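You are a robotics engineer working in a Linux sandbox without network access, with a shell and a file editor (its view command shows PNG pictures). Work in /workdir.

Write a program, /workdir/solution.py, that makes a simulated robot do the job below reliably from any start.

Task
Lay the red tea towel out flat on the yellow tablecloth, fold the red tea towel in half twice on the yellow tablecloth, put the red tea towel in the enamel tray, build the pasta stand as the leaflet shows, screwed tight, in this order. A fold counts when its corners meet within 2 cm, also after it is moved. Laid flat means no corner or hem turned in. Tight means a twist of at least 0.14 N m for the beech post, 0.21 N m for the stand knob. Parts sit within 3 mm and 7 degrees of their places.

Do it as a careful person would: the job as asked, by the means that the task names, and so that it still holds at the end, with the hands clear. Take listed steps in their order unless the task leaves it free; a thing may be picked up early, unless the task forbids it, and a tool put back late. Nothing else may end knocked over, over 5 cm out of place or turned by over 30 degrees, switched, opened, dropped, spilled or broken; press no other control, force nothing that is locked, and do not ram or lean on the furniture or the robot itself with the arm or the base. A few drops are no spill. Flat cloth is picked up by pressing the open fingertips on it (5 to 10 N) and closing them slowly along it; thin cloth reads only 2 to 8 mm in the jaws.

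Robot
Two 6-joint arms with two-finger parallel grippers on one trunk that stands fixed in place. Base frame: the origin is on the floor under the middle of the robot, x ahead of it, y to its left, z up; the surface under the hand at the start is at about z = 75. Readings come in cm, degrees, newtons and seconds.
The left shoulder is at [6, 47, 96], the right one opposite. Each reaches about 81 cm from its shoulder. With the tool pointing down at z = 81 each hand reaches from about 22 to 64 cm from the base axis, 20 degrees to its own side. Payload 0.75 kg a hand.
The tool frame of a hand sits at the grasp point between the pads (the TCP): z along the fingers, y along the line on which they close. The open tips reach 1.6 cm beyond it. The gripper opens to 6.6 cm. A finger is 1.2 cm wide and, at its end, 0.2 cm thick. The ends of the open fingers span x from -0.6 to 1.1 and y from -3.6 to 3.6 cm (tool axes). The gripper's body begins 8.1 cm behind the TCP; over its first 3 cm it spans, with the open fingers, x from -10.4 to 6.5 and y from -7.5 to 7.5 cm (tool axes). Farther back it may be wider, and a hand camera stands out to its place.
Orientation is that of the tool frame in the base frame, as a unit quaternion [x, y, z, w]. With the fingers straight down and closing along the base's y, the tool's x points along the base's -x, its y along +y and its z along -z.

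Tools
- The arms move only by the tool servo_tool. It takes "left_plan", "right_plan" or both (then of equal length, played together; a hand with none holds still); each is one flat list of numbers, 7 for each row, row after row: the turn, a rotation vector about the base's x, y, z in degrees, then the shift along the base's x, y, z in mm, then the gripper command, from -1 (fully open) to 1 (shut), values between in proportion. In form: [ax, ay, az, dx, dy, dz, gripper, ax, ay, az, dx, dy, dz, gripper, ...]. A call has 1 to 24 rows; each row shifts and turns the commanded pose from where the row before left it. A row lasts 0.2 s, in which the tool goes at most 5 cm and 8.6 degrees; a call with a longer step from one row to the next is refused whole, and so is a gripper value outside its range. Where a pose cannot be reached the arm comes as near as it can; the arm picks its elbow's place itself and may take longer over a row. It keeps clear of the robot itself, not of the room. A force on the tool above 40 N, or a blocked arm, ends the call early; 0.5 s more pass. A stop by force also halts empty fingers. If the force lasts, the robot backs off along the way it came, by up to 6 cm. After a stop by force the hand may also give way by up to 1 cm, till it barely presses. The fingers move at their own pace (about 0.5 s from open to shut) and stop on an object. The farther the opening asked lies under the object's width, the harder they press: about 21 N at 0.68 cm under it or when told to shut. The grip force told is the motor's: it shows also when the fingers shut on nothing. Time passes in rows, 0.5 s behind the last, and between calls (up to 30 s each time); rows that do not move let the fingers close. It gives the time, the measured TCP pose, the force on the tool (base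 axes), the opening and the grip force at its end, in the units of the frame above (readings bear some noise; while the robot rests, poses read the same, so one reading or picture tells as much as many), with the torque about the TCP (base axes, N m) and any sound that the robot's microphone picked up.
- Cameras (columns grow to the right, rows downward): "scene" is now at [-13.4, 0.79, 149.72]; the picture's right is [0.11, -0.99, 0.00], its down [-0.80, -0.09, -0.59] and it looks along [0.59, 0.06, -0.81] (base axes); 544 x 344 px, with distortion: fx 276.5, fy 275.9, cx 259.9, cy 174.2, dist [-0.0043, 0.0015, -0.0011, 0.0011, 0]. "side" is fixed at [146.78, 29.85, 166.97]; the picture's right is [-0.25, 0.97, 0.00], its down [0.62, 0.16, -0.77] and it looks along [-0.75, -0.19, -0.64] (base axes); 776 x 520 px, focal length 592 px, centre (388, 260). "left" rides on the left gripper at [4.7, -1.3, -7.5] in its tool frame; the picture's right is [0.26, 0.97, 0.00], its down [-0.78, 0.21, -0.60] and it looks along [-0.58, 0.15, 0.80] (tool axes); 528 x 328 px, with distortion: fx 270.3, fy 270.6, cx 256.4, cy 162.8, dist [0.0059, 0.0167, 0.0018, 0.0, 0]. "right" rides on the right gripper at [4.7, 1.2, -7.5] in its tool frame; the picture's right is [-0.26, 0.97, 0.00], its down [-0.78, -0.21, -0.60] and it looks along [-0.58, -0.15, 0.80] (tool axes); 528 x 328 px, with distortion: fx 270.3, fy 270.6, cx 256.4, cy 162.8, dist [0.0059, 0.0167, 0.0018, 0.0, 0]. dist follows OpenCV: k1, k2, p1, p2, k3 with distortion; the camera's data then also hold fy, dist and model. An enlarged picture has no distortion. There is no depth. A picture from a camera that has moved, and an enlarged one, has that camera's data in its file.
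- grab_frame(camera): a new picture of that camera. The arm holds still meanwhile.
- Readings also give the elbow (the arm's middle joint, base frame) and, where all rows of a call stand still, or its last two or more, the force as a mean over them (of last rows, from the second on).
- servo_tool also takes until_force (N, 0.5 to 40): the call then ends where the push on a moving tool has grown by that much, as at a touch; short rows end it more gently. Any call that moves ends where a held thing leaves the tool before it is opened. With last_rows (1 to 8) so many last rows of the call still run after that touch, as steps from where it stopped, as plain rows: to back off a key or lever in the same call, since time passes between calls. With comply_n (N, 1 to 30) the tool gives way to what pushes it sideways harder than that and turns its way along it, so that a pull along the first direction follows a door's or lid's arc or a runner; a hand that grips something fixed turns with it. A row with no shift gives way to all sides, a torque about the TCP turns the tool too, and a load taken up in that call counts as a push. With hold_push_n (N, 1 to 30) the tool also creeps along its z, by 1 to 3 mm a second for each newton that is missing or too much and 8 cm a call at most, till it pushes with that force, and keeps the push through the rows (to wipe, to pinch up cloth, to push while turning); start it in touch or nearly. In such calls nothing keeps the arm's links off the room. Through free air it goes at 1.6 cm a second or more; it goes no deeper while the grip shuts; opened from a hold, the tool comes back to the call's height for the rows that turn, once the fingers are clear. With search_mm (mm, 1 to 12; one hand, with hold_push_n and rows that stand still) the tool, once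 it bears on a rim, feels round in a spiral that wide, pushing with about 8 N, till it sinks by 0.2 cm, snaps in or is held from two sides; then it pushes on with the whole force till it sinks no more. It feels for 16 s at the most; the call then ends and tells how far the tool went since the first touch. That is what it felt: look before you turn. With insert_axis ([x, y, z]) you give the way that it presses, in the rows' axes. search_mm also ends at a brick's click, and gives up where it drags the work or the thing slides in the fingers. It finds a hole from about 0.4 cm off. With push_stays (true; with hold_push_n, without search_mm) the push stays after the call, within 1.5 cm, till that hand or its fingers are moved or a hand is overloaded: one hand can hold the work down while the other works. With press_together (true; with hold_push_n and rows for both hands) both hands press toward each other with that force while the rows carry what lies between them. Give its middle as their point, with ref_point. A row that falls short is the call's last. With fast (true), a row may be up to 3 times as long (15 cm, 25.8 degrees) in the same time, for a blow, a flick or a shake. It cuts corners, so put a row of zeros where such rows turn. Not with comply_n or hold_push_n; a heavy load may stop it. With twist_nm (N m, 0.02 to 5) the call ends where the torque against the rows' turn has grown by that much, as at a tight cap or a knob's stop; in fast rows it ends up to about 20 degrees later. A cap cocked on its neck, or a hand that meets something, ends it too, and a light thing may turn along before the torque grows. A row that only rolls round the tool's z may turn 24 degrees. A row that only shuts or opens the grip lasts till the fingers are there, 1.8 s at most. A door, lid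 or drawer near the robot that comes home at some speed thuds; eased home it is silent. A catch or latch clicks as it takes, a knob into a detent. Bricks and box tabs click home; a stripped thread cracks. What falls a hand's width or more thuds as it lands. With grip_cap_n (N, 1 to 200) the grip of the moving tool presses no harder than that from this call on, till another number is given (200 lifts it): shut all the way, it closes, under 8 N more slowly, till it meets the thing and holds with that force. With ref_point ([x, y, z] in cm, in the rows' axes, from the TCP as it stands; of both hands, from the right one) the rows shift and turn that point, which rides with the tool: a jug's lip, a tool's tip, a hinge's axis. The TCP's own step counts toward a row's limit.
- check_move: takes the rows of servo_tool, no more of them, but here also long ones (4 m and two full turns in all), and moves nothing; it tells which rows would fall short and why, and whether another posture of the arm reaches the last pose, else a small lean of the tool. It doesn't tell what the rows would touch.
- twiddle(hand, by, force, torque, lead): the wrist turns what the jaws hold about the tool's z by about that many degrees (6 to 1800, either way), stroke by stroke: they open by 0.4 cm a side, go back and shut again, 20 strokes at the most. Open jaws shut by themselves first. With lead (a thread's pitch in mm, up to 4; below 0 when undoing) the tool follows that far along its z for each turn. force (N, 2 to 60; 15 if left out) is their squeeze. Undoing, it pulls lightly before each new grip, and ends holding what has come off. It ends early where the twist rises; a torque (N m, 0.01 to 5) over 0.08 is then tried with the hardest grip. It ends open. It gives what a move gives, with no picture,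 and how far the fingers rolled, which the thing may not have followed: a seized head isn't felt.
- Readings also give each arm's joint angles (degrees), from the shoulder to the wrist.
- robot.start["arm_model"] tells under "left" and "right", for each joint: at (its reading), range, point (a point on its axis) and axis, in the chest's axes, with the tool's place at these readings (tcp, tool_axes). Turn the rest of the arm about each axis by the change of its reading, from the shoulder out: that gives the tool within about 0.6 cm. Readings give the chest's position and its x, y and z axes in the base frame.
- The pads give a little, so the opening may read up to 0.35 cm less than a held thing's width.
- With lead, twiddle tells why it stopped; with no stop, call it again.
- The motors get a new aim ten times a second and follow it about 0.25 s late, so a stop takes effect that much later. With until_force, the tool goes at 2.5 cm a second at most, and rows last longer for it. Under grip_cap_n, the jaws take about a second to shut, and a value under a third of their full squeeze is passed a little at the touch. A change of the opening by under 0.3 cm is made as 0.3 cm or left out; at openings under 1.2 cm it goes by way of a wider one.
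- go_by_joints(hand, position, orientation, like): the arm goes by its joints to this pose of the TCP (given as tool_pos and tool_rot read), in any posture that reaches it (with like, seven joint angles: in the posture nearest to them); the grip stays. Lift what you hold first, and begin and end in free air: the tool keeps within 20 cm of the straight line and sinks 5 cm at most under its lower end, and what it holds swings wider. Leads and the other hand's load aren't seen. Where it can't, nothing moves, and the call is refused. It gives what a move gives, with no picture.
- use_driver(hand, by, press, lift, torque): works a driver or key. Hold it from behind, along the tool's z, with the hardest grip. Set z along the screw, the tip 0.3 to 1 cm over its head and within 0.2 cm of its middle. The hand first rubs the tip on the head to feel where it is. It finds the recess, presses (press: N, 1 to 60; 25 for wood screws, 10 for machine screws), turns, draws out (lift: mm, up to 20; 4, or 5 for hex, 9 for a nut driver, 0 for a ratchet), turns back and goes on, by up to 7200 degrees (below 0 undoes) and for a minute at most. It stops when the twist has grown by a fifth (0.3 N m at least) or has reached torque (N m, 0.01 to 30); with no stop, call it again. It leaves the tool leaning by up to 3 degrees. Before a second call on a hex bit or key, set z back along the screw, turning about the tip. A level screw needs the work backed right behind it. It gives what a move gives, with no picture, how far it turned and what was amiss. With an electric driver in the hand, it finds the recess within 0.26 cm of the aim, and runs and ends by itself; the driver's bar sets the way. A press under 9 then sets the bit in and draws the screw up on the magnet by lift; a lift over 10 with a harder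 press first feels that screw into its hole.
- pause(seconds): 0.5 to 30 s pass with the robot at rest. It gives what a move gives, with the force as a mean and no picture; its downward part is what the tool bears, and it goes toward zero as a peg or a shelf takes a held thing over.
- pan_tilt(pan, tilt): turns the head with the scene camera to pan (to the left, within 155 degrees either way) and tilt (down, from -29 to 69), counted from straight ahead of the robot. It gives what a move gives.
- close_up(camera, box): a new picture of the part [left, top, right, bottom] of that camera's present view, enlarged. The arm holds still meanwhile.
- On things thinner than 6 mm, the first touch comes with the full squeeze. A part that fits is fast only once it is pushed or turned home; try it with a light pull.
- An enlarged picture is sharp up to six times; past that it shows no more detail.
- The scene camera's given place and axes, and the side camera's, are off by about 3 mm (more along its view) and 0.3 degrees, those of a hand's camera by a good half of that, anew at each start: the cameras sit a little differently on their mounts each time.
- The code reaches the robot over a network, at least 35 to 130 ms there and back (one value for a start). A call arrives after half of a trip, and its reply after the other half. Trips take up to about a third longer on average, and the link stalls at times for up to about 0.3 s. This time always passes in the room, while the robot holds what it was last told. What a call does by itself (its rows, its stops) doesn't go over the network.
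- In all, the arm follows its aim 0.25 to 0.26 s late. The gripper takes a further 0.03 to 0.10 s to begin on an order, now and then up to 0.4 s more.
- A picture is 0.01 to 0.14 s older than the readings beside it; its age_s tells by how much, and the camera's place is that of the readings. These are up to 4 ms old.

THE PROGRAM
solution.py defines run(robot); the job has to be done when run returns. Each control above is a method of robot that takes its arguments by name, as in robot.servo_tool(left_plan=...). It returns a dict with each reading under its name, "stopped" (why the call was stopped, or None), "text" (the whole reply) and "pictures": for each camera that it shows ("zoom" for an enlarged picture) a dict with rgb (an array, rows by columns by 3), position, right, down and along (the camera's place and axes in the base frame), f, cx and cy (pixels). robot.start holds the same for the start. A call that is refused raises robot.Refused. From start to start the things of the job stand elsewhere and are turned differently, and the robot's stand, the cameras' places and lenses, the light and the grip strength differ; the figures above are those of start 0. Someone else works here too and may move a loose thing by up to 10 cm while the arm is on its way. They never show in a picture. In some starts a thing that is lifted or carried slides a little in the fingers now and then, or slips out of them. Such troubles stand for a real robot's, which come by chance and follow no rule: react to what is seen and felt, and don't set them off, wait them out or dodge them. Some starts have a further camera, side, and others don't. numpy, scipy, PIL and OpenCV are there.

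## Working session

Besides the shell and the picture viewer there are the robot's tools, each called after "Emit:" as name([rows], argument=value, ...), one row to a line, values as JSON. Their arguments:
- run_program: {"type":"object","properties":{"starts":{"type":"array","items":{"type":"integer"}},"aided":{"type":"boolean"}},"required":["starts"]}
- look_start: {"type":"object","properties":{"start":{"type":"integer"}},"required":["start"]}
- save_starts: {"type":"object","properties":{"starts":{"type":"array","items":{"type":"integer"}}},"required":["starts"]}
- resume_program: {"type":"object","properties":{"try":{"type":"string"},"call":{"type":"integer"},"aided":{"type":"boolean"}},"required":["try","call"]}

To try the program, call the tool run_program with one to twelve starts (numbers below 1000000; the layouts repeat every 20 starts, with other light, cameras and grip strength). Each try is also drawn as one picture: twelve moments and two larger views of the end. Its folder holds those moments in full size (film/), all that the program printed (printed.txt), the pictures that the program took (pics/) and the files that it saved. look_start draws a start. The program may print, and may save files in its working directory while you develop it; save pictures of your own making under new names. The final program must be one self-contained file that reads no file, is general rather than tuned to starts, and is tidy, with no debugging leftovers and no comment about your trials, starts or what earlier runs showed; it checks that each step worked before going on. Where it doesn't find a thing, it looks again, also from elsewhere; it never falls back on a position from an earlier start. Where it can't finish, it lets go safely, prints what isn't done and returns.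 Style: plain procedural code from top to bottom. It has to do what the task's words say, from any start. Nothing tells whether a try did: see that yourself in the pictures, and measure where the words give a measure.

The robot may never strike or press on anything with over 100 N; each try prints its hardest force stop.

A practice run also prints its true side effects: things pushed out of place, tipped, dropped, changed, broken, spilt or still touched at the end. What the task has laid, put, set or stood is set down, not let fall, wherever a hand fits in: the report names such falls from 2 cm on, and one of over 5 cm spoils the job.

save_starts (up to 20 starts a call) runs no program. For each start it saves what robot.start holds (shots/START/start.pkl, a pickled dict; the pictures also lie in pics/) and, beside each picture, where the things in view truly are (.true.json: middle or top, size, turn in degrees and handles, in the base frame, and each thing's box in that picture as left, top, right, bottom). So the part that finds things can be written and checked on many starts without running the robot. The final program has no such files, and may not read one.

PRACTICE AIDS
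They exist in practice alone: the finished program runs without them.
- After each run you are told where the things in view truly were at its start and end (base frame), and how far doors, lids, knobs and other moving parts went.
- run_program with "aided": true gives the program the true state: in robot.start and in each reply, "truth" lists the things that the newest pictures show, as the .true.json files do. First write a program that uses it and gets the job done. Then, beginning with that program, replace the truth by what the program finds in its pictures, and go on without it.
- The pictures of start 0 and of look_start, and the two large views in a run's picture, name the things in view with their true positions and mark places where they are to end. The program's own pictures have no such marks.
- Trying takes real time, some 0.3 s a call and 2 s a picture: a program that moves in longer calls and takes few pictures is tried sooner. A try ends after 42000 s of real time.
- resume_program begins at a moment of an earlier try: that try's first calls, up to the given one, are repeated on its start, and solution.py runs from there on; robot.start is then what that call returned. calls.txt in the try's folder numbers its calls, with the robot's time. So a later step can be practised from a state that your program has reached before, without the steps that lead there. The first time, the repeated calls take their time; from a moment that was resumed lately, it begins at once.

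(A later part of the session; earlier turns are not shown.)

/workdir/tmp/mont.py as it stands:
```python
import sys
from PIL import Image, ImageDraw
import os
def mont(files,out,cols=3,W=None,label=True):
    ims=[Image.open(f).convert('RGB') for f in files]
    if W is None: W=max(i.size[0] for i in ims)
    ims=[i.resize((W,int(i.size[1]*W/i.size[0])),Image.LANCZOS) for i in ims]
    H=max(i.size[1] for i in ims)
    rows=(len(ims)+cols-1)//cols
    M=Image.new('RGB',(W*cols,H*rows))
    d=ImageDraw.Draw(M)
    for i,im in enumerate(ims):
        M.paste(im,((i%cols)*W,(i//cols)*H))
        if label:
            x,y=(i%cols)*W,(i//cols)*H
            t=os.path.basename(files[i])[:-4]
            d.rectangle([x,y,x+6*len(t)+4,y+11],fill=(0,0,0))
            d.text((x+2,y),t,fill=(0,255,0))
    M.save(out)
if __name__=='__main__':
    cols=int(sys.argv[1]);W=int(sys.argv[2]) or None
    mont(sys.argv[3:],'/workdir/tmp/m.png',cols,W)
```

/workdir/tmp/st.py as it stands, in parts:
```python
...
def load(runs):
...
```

```bash
cd /workdir && cat src/core.py
```

```text
import cv2
import numpy as np
from scipy import fft
from scipy.optimize import least_squares
from scipy.spatial import ConvexHull
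from scipy.spatial.transform import Rotation

# Lengths are in cm and angles in degrees, in the base frame as the scene camera sees it.
HANDS = ("left", "right")
JOINTS = [0, 1, 3, 4, 5, 6]
UP = np.array([0.0, 0.0, 1.0])
ORIGIN = np.zeros(3)
LEVEL = np.eye(3)
TABLE = 75.0
OPEN = 6.6
TIP = 1.6
REACH = 59.5  # from the shoulder to the wrist
PLAY = np.array([0.13, 1.05, 0.36, 0.1, 0.14, 0.12])  # how far each joint trails its aim by friction
SAG = np.array([0, 1.0, 0, 0, 0, 0])  # how far each joint hangs under its aim
STIFFNESS = np.array([3.0, 10.0, 10.0, 0.7, 2.0, 0.7])  # of the joints, in N cm per square degree

S = {}  # what is known of the robot and the things


class Failed(Exception):
    """A step could not be done."""


def need(done, what):
    if not done:
        raise Failed(what)


def attempt(step, *args, tries=3):
    """Does a step, and begins it again if it fails."""
    for _ in range(tries - 1):
        try:
            return step(*args)
        except Failed as problem:
            print(f"Trying again: {problem}.")
            log('AGAIN', problem)
    return step(*args)


# ---------------------------------------------------------------- geometry

def vec(*a):
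    return np.array(a, float)


def unit(v):
    v = np.asarray(v, float)
    return v / (np.linalg.norm(v, axis=-1, keepdims=True) + 1e-12)


def norm(v):
    return float(np.linalg.norm(v))


def rot(v):
    """Rotation matrix of a rotation vector."""
    return cv2.Rodrigues(np.radians(np.asarray(v, float)))[0]


def rotvec(R):
    return Rotation.from_matrix(R).as_rotvec(degrees=True)


def turn_onto(a, b):
    """The smallest rotation that takes the direction a to b."""
    normal = np.cross(unit(a), unit(b))
    return rot(unit(normal) * angle(a, b))


def angle(a, b):
    return float(np.degrees(np.arccos(np.clip(unit(a) @ unit(b), -1, 1))))


def heading(yaw):
    return vec(np.cos(np.radians(yaw)), np.sin(np.radians(yaw)), 0)


def bearing(v):
    return float(np.degrees(np.arctan2(v[1], v[0])))


def wrap(a, period=360):
    return (a + period / 2) % period - period / 2


def at_height(p, z):
    return vec(p[0], p[1], z)


def apart(a, b):
    """Level distance."""
    return float(np.hypot(a[0] - b[0], a[1] - b[1]))


def tool(yaw, lean=0.0):
    """Fingers down, the hand camera looking toward yaw, the fingers leaning that way by lean."""
    return rot(yaw * UP) @ rot((0, -lean, 0)) @ np.diag([-1.0, 1.0, -1.0])


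# ---------------------------------------------------------------- arm model

def forward(hand, q):
    """Tool position, tool axes and Jacobian at the joint angles q, as the motors tell them."""
    m = S["model"][hand]
    R, t = LEVEL, ORIGIN
    axes, points = [], []
    for a, c, d in zip(m["axis"], m["point"], q - m["at"]):
        axes.append(R @ a)
        points.append(R @ c + t)
        turn = rot(a * d)
        R, t = R @ turn, t + R @ (c - turn @ c)
    p, axes = R @ m["tcp"] + t, np.array(axes)
    return p, R @ m["axes"], np.vstack([np.radians(np.cross(axes, p - np.array(points))).T, axes.T])


def actual(hand, q, errors=None):
    """The same for the real arm: errors holds its joint offsets, its base's shift and tilt, and its sag."""
    e = S["errors"][hand] if errors is None else errors
    upper, fore, wrist = np.sin(np.radians([q[1] + 11, q[1] + q[2], q[1] + q[2] + q[4]]))
    p, R, J = forward(hand, q + e[:6] + vec(0, e[11] * (upper + fore - 1.4) / 2, e[12] * (fore - 1), 0, e[13] * wrist, 0))
    tilt, pivot = rot((e[9], e[10], 0)), S["model"][hand]["point"][1]
    return tilt @ (p - pivot) + pivot + e[6:9], tilt @ R, J


def shoulder(hand):
    return S["model"][hand]["point"][1] + S["errors"][hand][6:9]


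def inverse(hand, p, R, q, model=actual, stiff=0.3):
    """Joint angles near q for a tool pose, and whether they reach it."""
    low, high = S["model"][hand]["range"].T
    weight = vec(1, 1, 1, stiff, stiff, stiff)
    q = np.array(q, float)
    for _ in range(40):
        p0, R0, J = model(hand, q)
        e = np.r_[p - p0, rotvec(R @ R0.T)] * weight
        if norm(e) < 0.002:
            break
        J = J * weight[:, None]
        step = np.linalg.solve(J.T @ J + 1e-4 * np.eye(6), J.T @ e)
        q = np.clip(q + step * min(1, 20 / (abs(step).max() + 1e-9)), low + 3, high - 3)
    return q, norm(e) < 0.05


def posture(hand, p, R):
    """Joint angles with the elbow up and the wrist bent down for a tool pose, or None."""
    m = S["model"][hand]
    way = bearing(p - 20 * R[:, 2] - shoulder(hand))
    base = m["at"][0] + wrap(way - bearing(m["point"][4] - m["point"][1])) * np.sign(m["axis"][0][2])
    seeds = [vec(base, 25, 70, 0, 70, roll) for roll in range(-150, 151, 30)]
    q, reached = inverse(hand, p, R, min(seeds, key=lambda s: norm(rotvec(forward(hand, s)[1] @ R.T))))
    return q if reached and q[2] > 24 and q[4] > 12 and abs(q[3]) < 110 else None


def setup(robot):
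    start = robot.start
    S.clear()
    S.update(robot=robot, model={}, errors={}, mount={}, lens={}, q={}, slack={}, grip={}, opening={}, force={}, sights={}, held={},
             built=[], filled=[], strays=set())
    origin, axes = vec(*start["chest position"]), np.array(start["chest axes"], float).T
    for hand in HANDS:
        m = start["arm_model"][hand]
        S["model"][hand] = dict(
            at=vec(*m["at"])[JOINTS], range=np.array(m["range"])[JOINTS],
            point=np.array(m["point"])[JOINTS] @ axes.T + origin, axis=unit(np.array(m["axis"])[JOINTS] @ axes.T),
            tcp=axes @ m["tcp"] + origin, axes=Rotation.from_matrix(axes @ np.array(m["tool_axes"]).T).as_matrix())
        S["errors"][hand], S["slack"][hand], S["sights"][hand] = np.zeros(14), np.zeros(6), []
        S["grip"][hand] = start[hand + "_opening"]
    note(start)
    S["aim"] = {hand: forward(hand, S["q"][hand])[1] for hand in HANDS}


def note(reply):
    """Keeps the readings of a reply; the joint angles are sharpened by the finer tool readings."""
    for hand in HANDS:
        if hand + "_tool_pos" in reply:
            q = vec(*reply[hand + "_joint angles"])[JOINTS]
            p, R, J = forward(hand, q)
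            e = np.r_[reply[hand + "_tool_pos"] - p, rotvec(Rotation.from_quat(reply[hand + "_tool_rot"]).as_matrix() @ R.T)]
            weight = vec(5, 5, 5, 1, 1, 1)
            J = J * weight[:, None]
            S["q"][hand] = q + np.linalg.solve(J.T @ J + np.eye(6), J.T @ (e * weight))
            S["opening"][hand] = reply[hand + "_opening"]
            S["force"][hand] = vec(*reply.get(hand + "_mean force", reply[hand + "_contact_force"]))
            S["reply"] = reply
    return reply


def track(reply, args):
    """Follows how the tools are told to stand; a stop sets the aim of both arms to where they are."""
    for hand in HANDS:
        for turn in np.reshape(args.get(hand + "_plan", []), (-1, 7))[:, :3]:
            S["aim"][hand] = rot(turn) @ S["aim"][hand]
        if reply.get("stopped"):
            S["aim"][hand], S["slack"][hand] = forward(hand, S["q"][hand])[1], np.zeros(6)
    return reply


def call(name, **args):
    try:
        return track(note(getattr(S["robot"], name)(**args)), args)
    except S["robot"].Refused as problem:
        raise Failed(f"the robot refused a call ({problem})") from problem


def pose(hand):
    return actual(hand, S["q"][hand])[:2]


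# ---------------------------------------------------------------- moving

def row(a, b, opening, share=1.0):
    """A row of servo_tool that goes that share of the way from the aim a to the aim b."""
    turn, shift = rotvec(b[1] @ a[1].T), 10 * (b[0] - a[0])
    return [float(v) for v in (*turn * share, *shift * share, np.clip(1 - 2 * opening / OPEN, -1, 1))]


def still(openings):
    """Rows in which only the fingers move."""
    return sum((row((ORIGIN, LEVEL), (ORIGIN, LEVEL), opening) for opening in openings), [])


def go_to(hand, q):
    """Takes the arm to these joint angles by its joints; after this it is known exactly how the tool is aimed."""
    p, R, _ = forward(hand, q - SAG)
    call("go_by_joints", hand=hand, position=p.tolist(), orientation=Rotation.from_matrix(R).as_quat().tolist(), like=np.insert(q, 2, 0).tolist())
    S["aim"][hand], S["slack"][hand] = R, np.zeros(6)


def follow(ways, openings=None, rest=1, free=True, **options):
    """Takes the arms along ways, {hand: [joint angles, ...]}, in step, leading each joint by its friction.

    With free false, what an arm falls short of its way is remembered as the push that it keeps up.
    """
    S["grip"].update(openings or {})
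    targets, runs, plans, size = {}, {}, {hand: [] for hand in ways}, 3 if options.get("fast") else 1
    for hand, way in ways.items():
        q, slack, run = S["q"][hand], S["slack"][hand], np.zeros(6)
        targets[hand] = [q + slack]
        for k, step in enumerate(way):
            slack = np.clip(np.clip(slack, -PLAY, PLAY) + PLAY * (step - q) / 0.03, -PLAY, PLAY)
            targets[hand] += [q + slack] * (k == 0) + [step + slack]
            q, run = step, run * (run * (step - q) >= 0) + step - q
        runs[hand] = run
    aims = {hand: [forward(hand, q) for q in qs] for hand, qs in targets.items()}
    if all(abs(qs[1] - qs[0]).max() < 0.5 for qs in targets.values()):
        aims = {hand: poses[:1] + poses[2:] for hand, poses in aims.items()}
    for k in range(1, min(map(len, aims.values()))):
        whole = [row(poses[k - 1], poses[k], 0) for poses in aims.values()]
        n = int(max(max(norm(r[:3]) / 8.4, norm(r[3:6]) / 49) for r in whole) / size) + 1
        for hand, poses in aims.items():
            plans[hand] += row(poses[k - 1], poses[k], S["grip"][hand], 1 / n) * n
    plans = {hand + "_plan": rows + still([S["grip"][hand]] * rest) for hand, rows in plans.items()}
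    for first in range(0, min(map(len, plans.values())), 24 * 7):
        reply = call("servo_tool", **{name: rows[first:first + 24 * 7] for name, rows in plans.items()}, **options)
        if reply["stopped"]:
            break
    for hand, run in runs.items():
        slack = targets[hand][-1] - S["q"][hand]
        followed = (abs(run) > 0.7) | ((S["q"][hand] - ways[hand][-1] + run) * np.sign(run) > 0.1) & (abs(run) > 0.03)
        if not reply["stopped"]:
            S["slack"][hand] = np.where(followed, PLAY * np.sign(run), np.clip(slack, -PLAY, PLAY)) if free else slack
        if S["q"][hand][2] < 17:  # a straight elbow might go on to bend the wrong way
            log('STRAIGHT', hand, S["q"][hand], ways[hand][-1])
            go_to(hand, ways[hand][-1] + max(32 - ways[hand][-1][2], 0) * vec(0, -0.5, 1, 0, -0.5, 0))
    return reply


def lines(paths, step=3.0):
    """Joint angles along straight lines from where the tools are through their poses, {hand: [(p, R), ...]}, in step."""
    paths = {hand: [pose(hand), *poses] for hand, poses in paths.items()}
    ways = {hand: [S["q"][hand]] for hand in paths}
    for leg in range(1, min(map(len, paths.values()))):
        legs = {hand: (*path[leg - 1], path[leg][0] - path[leg - 1][0], rotvec(path[leg][1] @ path[leg - 1][1].T)) for hand, path in paths.items()}
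        n = int(max(max(norm(by) / step, norm(turn) / min(max(7.5, 1.6 * step), 4 * step)) for _, _, by, turn in legs.values())) + 1
        for hand, (p, R, by, turn) in legs.items():
            for k in range(1, n + 1):
                q, reached = inverse(hand, p + by * k / n, rot(turn * k / n) @ R, ways[hand][-1])
                if not reached and norm(actual(hand, q)[0] - p - by * k / n) > 0.7:
                    raise Failed(f"the {hand} arm does not reach {np.round(p + by).tolist()}")
                ways[hand].append(q)
    return {hand: way[1:] for hand, way in ways.items()}


def carry(paths, step=2.5, least=0.08, **options):
    """Takes what the hands hold along their paths, and tells whether they still hold it."""
    ways = lines(paths, step)
    for _ in range(4):
        stopped = follow(ways, **options)["stopped"]
        if not stopped or min(S["opening"][hand] for hand in ways) < least:
            break
        done = int(np.argmin(sum(np.linalg.norm(np.array(way) - S["q"][hand], axis=1) for hand, way in ways.items())))
        ways = {hand: way[min(done + 1, len(way) - 1):] for hand, way in ways.items()}
    return min(S["opening"][hand] for hand in ways) >= least


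def straight(hand, poses, step=3.0):
    return lines({hand: poses}, step)[hand]


def move(hand, p, R=None, step=3.0, opening=None, **options):
    R = pose(hand)[1] if R is None else R
    return follow({hand: straight(hand, [(np.array(p, float), R)], step)}, None if opening is None else {hand: opening}, **options)


def shift(hand, by, **options):
    return move(hand, pose(hand)[0] + by, **options)


def drawn_in(hand, p, R, spare=1.0):
    """The point p, drawn level toward the shoulder as far as it takes to reach it."""
    arm = p - 20 * R[:, 2] - shoulder(hand)
    room = np.sqrt((REACH - spare) ** 2 - arm[2] ** 2)
    return p - at_height(arm, 0) * max(0, 1 - room / apart(arm, ORIGIN))


def column(hand, q, height, step):
    """Joint angles that take the tool straight up from where it is at q to height."""
    p, R, _ = actual(hand, q)
    way = [q]
    for z in np.linspace(p[2], height, int(max(height - p[2], 0) / step + 0.9) + 1)[1:]:
        way.append(inverse(hand, drawn_in(hand, at_height(p, z), R), R, way[-1])[0])
    return way


def route(hand, p, R, height, step):
    """Joint angles that take the tool up to height, across by the joints, and down to the pose."""
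    goal = posture(hand, np.array(p, float), R)
    if goal is None:
        raise Failed(f"the {hand} arm does not reach {np.round(p).tolist()}")
    way, down = column(hand, S["q"][hand], height, step), column(hand, goal, height, step)[::-1]
    q0, a, b = way[-1], actual(hand, way[-1])[0], actual(hand, down[0])[0]
    n = int(max(1.2 * norm(b - a) / step, abs(down[0] - q0).max() / (2 * step))) + 1
    for k in range(1, n + 1):
        q = q0 + (down[0] - q0) * k / n
        here, axes, _ = actual(hand, q)
        way.append(inverse(hand, at_height(here, max(here[2], a[2] + (b[2] - a[2]) * k / n)), axes, q)[0])
    return way[1:] + down[1:]


def together(ways, openings=None, **options):
    """Follows ways of unequal length."""
    n = max(map(len, ways.values()))
    return follow({hand: way + way[-1:] * (n - len(way)) for hand, way in ways.items()}, openings, **options)


def travel(goals, height=0.0, step=4.5, opening=None, **options):
    """Takes the tools through free air, at height or above, to their poses, {hand: (p, R)}."""
    openings = None if opening is None else dict.fromkeys(goals, opening)
    reply = together({hand: route(hand, p, R, height, step) for hand, (p, R) in goals.items()}, openings, **options)
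    need(not reply["stopped"], "an arm was stopped on its way")


def rise(hands, height, step=4.0, **options):
    return together({hand: column(hand, S["q"][hand], height, step) for hand in hands}, **options)


def settle(hand, p, R, within=0.06, point=ORIGIN, tries=6, along=ORIGIN):
    """Brings the tool, and most exactly its point (tool axes), to the pose against the joints' friction; errors along matter less."""
    scale = LEVEL - 0.75 * np.outer(along, along)
    for _ in range(tries):
        here, axes, J = actual(hand, S["q"][hand])
        off, turned = p + R @ point - here - axes @ point, rotvec(R @ axes.T)
        if norm(scale @ off) < within and norm(turned) < 0.6 + 3 * within:
            return True
        if norm(off) > 0.8 or norm(turned) > 2:
            move(hand, p, R, step=0.8)
            continue
        J = np.vstack([scale @ (J[:3] + np.radians(np.cross(J[3:].T, axes @ point)).T), 0.06 * J[3:]])
        wanted, best = np.r_[scale @ off, 0.06 * turned], None
        for choice in range(1, 64):
            used = np.array([choice >> j & 1 for j in range(6)], bool)
            step = np.zeros(6)
            step[used] = np.linalg.lstsq(J[:, used], wanted, rcond=None)[0]
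            doubt = 0.04 + np.maximum(0.14 - abs(step), 0) + 0.08 * abs(np.sign(step) * PLAY - S["slack"][hand])
            cost = norm(J @ step - wanted) ** 2 + norm(doubt * used * np.linalg.norm(J, axis=0)) ** 2
            if best is None or cost < best[0]:
                best = cost, step
        follow({hand: [S["q"][hand] + best[1]]})
    return False


def reach(goals, within=0.4, step=3.0, **options):
    """Moves straight to the poses, {hand: (p, R)}, and moves on if the soft joints leave a tool short of its pose."""
    for _ in range(3):
        reply = follow(lines({hand: [goal] for hand, goal in goals.items()}, step), **options)
        goals = {hand: goal for hand, goal in goals.items() if norm(pose(hand)[0] - goal[0]) > within}
        if reply["stopped"] or not goals:
            break
    return reply


def pushed(hand, way):
    """Notes that the joints are loaded by a push of the tool along way."""
    torque = actual(hand, S["q"][hand])[2][:3].T @ unit(way)
    S["slack"][hand] = PLAY * np.clip(torque / 0.1, -1, 1)


def bias(hand, push):
    """Takes the lead out of the joints and sets their aims so that the tool pushes with that force where it is."""
    q = S["q"][hand]
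    aim = q + actual(hand, q)[2][:3].T @ push / STIFFNESS
    rows = row(forward(hand, q + S["slack"][hand]), forward(hand, aim), S["grip"][hand])
    if not call("servo_tool", **{hand + "_plan": rows})["stopped"]:
        S["slack"][hand] = aim - S["q"][hand]


def grip(hand, opening, **options):
    """Moves only the fingers, and returns the opening that they reach."""
    S["grip"][hand] = opening
    call("servo_tool", **{hand + "_plan": still([opening] * 2)}, **options)
    return S["opening"][hand]
```

```bash
cd /workdir && cat src/cloth.py
```

```text
# ---------------------------------------------------------------- seeing the towel

AREA, CELL = ((16, 80), (-2, 76)), 0.2
TOWEL = (38.0, 28.0)
TRAY, RIM = (24.6, 19.1), 2.9


def disc(radius):
    n = 2 * int(round(radius / CELL)) + 1
    return cv2.getStructuringElement(cv2.MORPH_ELLIPSE, (n, n))


def cells(points):
    """Rows and columns in a map of the area."""
    return (np.asarray(points)[..., :2] - vec(AREA[0][0], AREA[1][0])) / CELL


def places(cells, z=TABLE):
    xy = np.asarray(cells) * CELL + vec(AREA[0][0], AREA[1][0])
    return np.concatenate([xy, np.full_like(xy[..., :1], z)], -1)


def largest(mask):
    """The outline of the largest patch of a map, as rows and columns."""
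    outlines = cv2.findContours(mask.astype(np.uint8), cv2.RETR_EXTERNAL, cv2.CHAIN_APPROX_NONE)[0]
    return max(outlines, key=cv2.contourArea)[:, 0, ::-1] if outlines else np.zeros((0, 2), int)


def filled(outline, like):
    return cv2.fillPoly(np.zeros(like.shape[:2], np.uint8), [np.round(outline[:, ::-1]).astype(np.int32)], 1) > 0


def tints(rgb, shown):
    """How much redder, bluer and lighter than the tablecloth each place is."""
    r, g, b = np.log(cv2.GaussianBlur(rgb.astype(np.float32) + 6, (0, 0), 0.7)).transpose(2, 0, 1)
    yellow = shown & (r - g < 0.35) & (g - b > 0.2) & (r > 4.7)
    return [c - np.median(c[yellow if yellow.any() else shown]) for c in (r - g, b - g, r)]


def table_map(pic, z=TABLE + 0.2):
    """Maps of where the picture shows the towel and the bare tablecloth."""
    rgb, _, shown = top_view(pic, z, CELL, AREA)
    redder, bluer, lighter = tints(rgb, shown)
    red = shown & (redder > 0.3) & (bluer > 0.12) & (lighter > -1.1)
    checks = largest(cv2.morphologyEx(red.astype(np.uint8), cv2.MORPH_CLOSE, disc(1.3)))
    towel = np.zeros_like(red)
    if len(checks) > 40:
        core = filled(checks, red)
        near = cv2.dilate(core.astype(np.uint8), disc(1.8)) > 0
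        usual = np.median(bluer[core])
        pale = (bluer > 0.55 * usual) & (bluer < usual + 0.09) & (lighter > -0.33)
        towel = filled(largest(cv2.morphologyEx((core | near & pale).astype(np.uint8), cv2.MORPH_OPEN, disc(0.2))), red)
    bare = shown & (abs(redder) < 0.2) & (bluer < 0.13 + 0.25 * np.minimum(lighter, 0))
    return dict(towel=towel, red=red, bare=bare, shown=shown, rgb=rgb, tints=(redder, bluer, lighter))


def four_corners(outline):
    """The four points of an outline that span the most of it, counter-clockwise from above."""
    hull = outline[ConvexHull(outline).vertices].astype(float)
    gap = hull[None] - hull[:, None]
    side = gap[:, :, None, 0] * gap[:, None, :, 1] - gap[:, :, None, 1] * gap[:, None, :, 0]
    a, c = np.unravel_index(np.argmax(side.max(2) - side.min(2)), side.shape[:2])
    return hull[[a, side[a, c].argmin(), c, side[a, c].argmax()]]


def corner_at(outline, guess, a, b):
    """The corner near guess whose edges leave it along a and b, and how much of its tip is missing; or None."""
    near = outline[np.linalg.norm(outline - guess, axis=1) < 10]
    if len(near) < 30:
        return None
    tip, sides = near[np.argmin(near @ (a + b))], []
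    for along, inward in ((a, b), (b, a)):
        far, off = (outline - tip) @ along, (outline - tip) @ inward
        on = (far > 3) & (far < 8) & (abs(off) < 3)
        if on.sum() < 12:
            return None
        slope, first = np.polyfit(far[on], off[on], 1)
        sides.append((tip + first * inward, along + slope * inward))
    (p, u), (q, v) = sides
    corner = p + u * np.linalg.lstsq(np.c_[u, -v], q - p, rcond=None)[0][0]
    return corner, np.linalg.norm(near - corner, axis=1).min()


def sharp_corners(outline, corners):
    """The corners of a four-sided outline more exactly, and the most that is missing of their tips."""
    found = [corner_at(outline, corners[k], unit(corners[k - 1] - corners[k]), unit(corners[k - 3] - corners[k])) or (corners[k], 9.0) for k in range(4)]
    return np.array([p if cut < 2 else corner for (p, cut), corner in zip(found, corners)]), max(cut for _, cut in found)


def sides_of(corners):
    return np.linalg.norm(np.roll(corners, -1, 0) - corners, axis=1)


def free_area(m):
    """Where the table begins along x, and where the board with the stand's parts ends along y."""
    _, bluer, lighter = m["tints"]
    seen = m["shown"] & ~(cv2.dilate(m["towel"].astype(np.uint8), disc(1.0)) > 0)
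    found = []
    for axis, tint, box in ((0, lighter, ((17, 8), (30, 60))), (1, lighter / 3 - bluer, ((30, -1), (56, 20)))):
        (top, left), (bottom, right) = cells(box).astype(int)
        steps = np.ma.masked_array(cv2.Sobel(cv2.GaussianBlur(tint, (0, 0), 1.5), -1, axis, 1 - axis), ~seen)[top:bottom, left:right]
        found.append(box[0][axis] + CELL * np.argmax(steps.filled(0).mean(1 - axis)) + 0.3)
    return found


def rim_near(blue, outline):
    """How well the tray's rim fits the blue places round that outline, and the tray's middle and the way its length points."""
    box = cv2.boxPoints(cv2.minAreaRect(outline.astype(np.float32)))
    best = at_height(places(box.mean(0)), TABLE), wrap(bearing(max(box[1] - box[0], box[2] - box[1], key=norm)) - 45, 180) + 45
    for step in (0.5, 0.15):
        line = np.arange(-6, 7) * step
        tries = [(best[0] + vec(x, y, 0), best[1] + 2 * a) for x in line for y in line for a in line[::2]]
        scores = sample(cv2.GaussianBlur(blue, (0, 0), 0.8 * step / CELL), cells([border(*t, TRAY, 2) for t in tries])[..., ::-1]).mean(1)
        best = tries[np.argmax(scores)]
    return scores.max(), best


def tray_in(pic):
    """The middle of the tray, empty or with the towel in it, and the way its length points; or None."""
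    m = table_map(pic, TABLE + RIM)
    redder, bluer, lighter = m["tints"]
    white = m["shown"] & (bluer > 0.2) & (redder < 0.02) & (lighter > -0.45) & ~m["towel"]
    found = [(0.04, None)]
    for dish in (white.astype(np.uint8), cv2.morphologyEx((white | m["towel"]).astype(np.uint8), cv2.MORPH_CLOSE, disc(1.5))):
        outline = largest(cv2.morphologyEx(dish, cv2.MORPH_OPEN, disc(1.5)))
        if len(outline) > 200 and (filled(outline, white) & white).sum() > 60 / CELL ** 2:
            blue = bluer - redder - lighter / 3
            found.append(rim_near(np.clip(blue - np.median(blue[filled(outline, white) & white]), 0, 0.3) * ~m["towel"], outline))
    log('rim', [round(float(f[0]), 3) for f in found])
    return max(found, key=lambda f: f[0])[1]


def rectangle(middle, yaw, size):
    """Corners counter-clockwise from the near right one."""
    return middle + np.array([a * size[0] * heading(yaw) + b * size[1] * heading(yaw + 90) for a, b in ((-1, -1), (1, -1), (1, 1), (-1, 1))]) / 2


def border(middle, yaw, size, gap=0.0):
    """Points along the sides of a rectangle, but not within gap of its corners."""
    corners = rectangle(middle, yaw, size)
    ends = [(a + gap * unit(b - a), b - gap * unit(b - a)) for a, b in zip(corners, np.roll(corners, -1, 0))]
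    return np.vstack([np.linspace(a, b, 14) for a, b in ends])
```

Emit:
save_starts(starts=[10,11,12,13,14,15,16,17,18,19])

```text
shots/10: start.pkl, pics/000_scene.true.json, pics/000_right.true.json, pics/000_left.true.json, pics/000_side.true.json
shots/11: start.pkl, pics/000_scene.true.json, pics/000_right.true.json, pics/000_left.true.json, pics/000_side.true.json
shots/12: start.pkl, pics/000_scene.true.json, pics/000_right.true.json, pics/000_left.true.json, pics/000_side.true.json
shots/13: start.pkl, pics/000_scene.true.json, pics/000_right.true.json, pics/000_left.true.json, pics/000_side.true.json
shots/14: start.pkl, pics/000_scene.true.json, pics/000_right.true.json, pics/000_left.true.json, pics/000_side.true.json
shots/15: start.pkl, pics/000_scene.true.json, pics/000_right.true.json, pics/000_left.true.json, pics/000_side.true.json
shots/16: start.pkl, pics/000_scene.true.json, pics/000_right.true.json, pics/000_left.true.json, pics/000_side.true.json
shots/17: start.pkl, pics/000_scene.true.json, pics/000_right.true.json, pics/000_left.true.json, pics/000_side.true.json
shots/18: start.pkl, pics/000_scene.true.json, pics/000_right.true.json, pics/000_left.true.json, pics/000_side.true.json
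shots/19: start.pkl, pics/000_scene.true.json, pics/000_right.true.json, pics/000_left.true.json, pics/000_side.true.json
```

```bash
cd /workdir && ls shots/10 shots/10/pics; python3 tmp/mont.py 4 480 $(for i in 10 11 12 13 14 15 16 17 18 19 0 6; do echo shots/$i/pics/000_scene.png; done); python3 - <<'E'
import json
for i in range(20):
    import glob
    t={}
    for f in glob.glob(f'shots/{i}/pics/*.true.json'):
        d=json.load(open(f)); d=d['things'] if isinstance(d,dict) else d
        for o in d: t[o['name']]=o
    def g(n):
        o=next((o for k,o in t.items() if n in k),None)
        return None if o is None else [round(v,1) for v in o.get('centre',o.get('top'))[:2]]+[o.get('turn',o.get('yaw'))]
    print(i,*[f"{n}{g(n)}" for n in ('tea towel','tray','foot','hub','post')], len(glob.glob(f'shots/{i}/pics/*side.png')))
E
```

```text
shots/10:
pics
start.pkl

shots/10/pics:
000_left.json
000_left.png
000_left.true.json
000_right.json
000_right.png
000_right.true.json
000_scene.json
000_scene.png
000_scene.true.json
000_side.json
000_side.png
000_side.true.json
0 tea towel[46.5, 27.4, None] tray[39.6, 48.6, -75.0] foot[50.1, 3.1, -90.0] hub[34.6, 5.1, -90.0] post[55.6, -17.8, 0.0] 1
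1 tea towel[44.4, 25.1, None] tray[38.9, 52.2, -88.0] foot[50.1, 3.1, -90.0] hub[34.6, 5.1, -90.0] post[55.6, -17.8, 0.0] 1
2 tea towel[39.4, 23.3, None] tray[41.1, 51.1, -90.0] foot[50.1, 3.1, -90.0] hub[34.6, 5.1, -90.0] post[55.6, -17.8, 0.0] 1
3 tea towel[46.3, 26.5, None] tray[41.3, 52.3, -93.0] foot[50.1, 3.1, -90.0] hub[34.6, 5.1, -90.0] post[55.6, -17.8, 0.0] 1
4 tea towel[41.8, 24.1, None] tray[40.9, 46.1, -87.0] foot[50.1, 3.1, -90.0] hub[34.6, 5.1, -90.0] post[55.6, -17.8, 0.0] 1
5 tea towel[47.1, 25.1, None] tray[40.6, 48.4, -86.0] foot[50.1, 3.1, -90.0] hub[34.6, 5.1, -90.0] post[55.6, -17.8, 0.0] 1
6 tea towel[46.7, 21.2, None] tray[41.5, 43.1, -89.0] foot[50.1, -1.9, -90.0] hub[34.6, 0.1, -90.0] post[55.6, -22.8, 0.0] 1
7 tea towel[41.6, 25.1, None] tray[40.8, 50.9, -93.0] foot[50.1, 3.1, -90.0] hub[34.6, 5.1, -90.0] post[55.6, -17.8, 0.0] 1
8 tea towel[41.6, 25.3, None] tray[39.6, 52.8, -81.0] foot[50.1, 3.1, -90.0] hub[34.6, 5.1, -90.0] post[55.6, -17.8, 0.0] 1
9 tea towel[40.1, 26.7, None] tray[38.7, 49.9, -98.0] foot[50.1, 3.1, -90.0] hub[34.6, 5.1, -90.0] post[55.6, -17.8, 0.0] 1
10 tea towel[44.8, 18.8, None] tray[41.8, 47.4, -86.0] foot[50.1, -1.9, -90.0] hub[34.6, 0.1, -90.0] post[55.6, -22.8, 0.0] 1
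11 tea towel[43.0, 24.6, None] tray[41.4, 50.8, -88.0] foot[50.1, 3.1, -90.0] hub[32.1, 5.6, 169.0] post[55.6, -17.8, 0.0] 1
12 tea towel[41.4, 25.3, None] tray[39.7, 45.4, -90.0] foot[50.1, 3.1, -90.0] hub[34.6, 5.1, -90.0] post[55.6, -17.8, 0.0] 1
13 tea towel[41.7, 27.0, None] tray[40.6, 49.4, -82.0] foot[50.1, 3.1, -90.0] hub[34.6, 5.1, -90.0] post[55.6, -17.8, 0.0] 1
14 tea towel[43.2, 25.0, None] tray[36.7, 45.5, -89.0] foot[50.1, 3.1, -90.0] hub[34.6, 5.1, -90.0] post[55.6, -17.8, 0.0] 1
15 tea towel[42.2, 25.4, None] tray[37.7, 53.9, -94.0] foot[50.1, 3.1, -90.0] hub[34.6, 5.1, -90.0] post[55.6, -17.8, 0.0] 1
16 tea towel[42.5, 25.7, None] tray[38.9, 52.1, -83.0] foot[50.1, 3.1, -90.0] hub[34.6, 5.1, -90.0] post[55.6, -17.8, 0.0] 1
17 tea towel[39.3, 22.4, None] tray[41.0, 42.7, -98.0] foot[50.1, -1.9, -90.0] hub[34.6, 0.1, -90.0] post[55.6, -22.8, 0.0] 1
18 tea towel[46.9, 29.4, None] tray[41.7, 56.5, -95.0] foot[50.1, 8.1, -90.0] hub[34.6, 10.1, -90.0] post[55.6, -12.8, 0.0] 1
19 tea towel[48.0, 27.8, None] tray[38.5, 53.4, -83.0] foot[50.1, 3.1, -90.0] hub[34.6, 5.1, -90.0] post[55.6, -17.8, 0.0] 1
```

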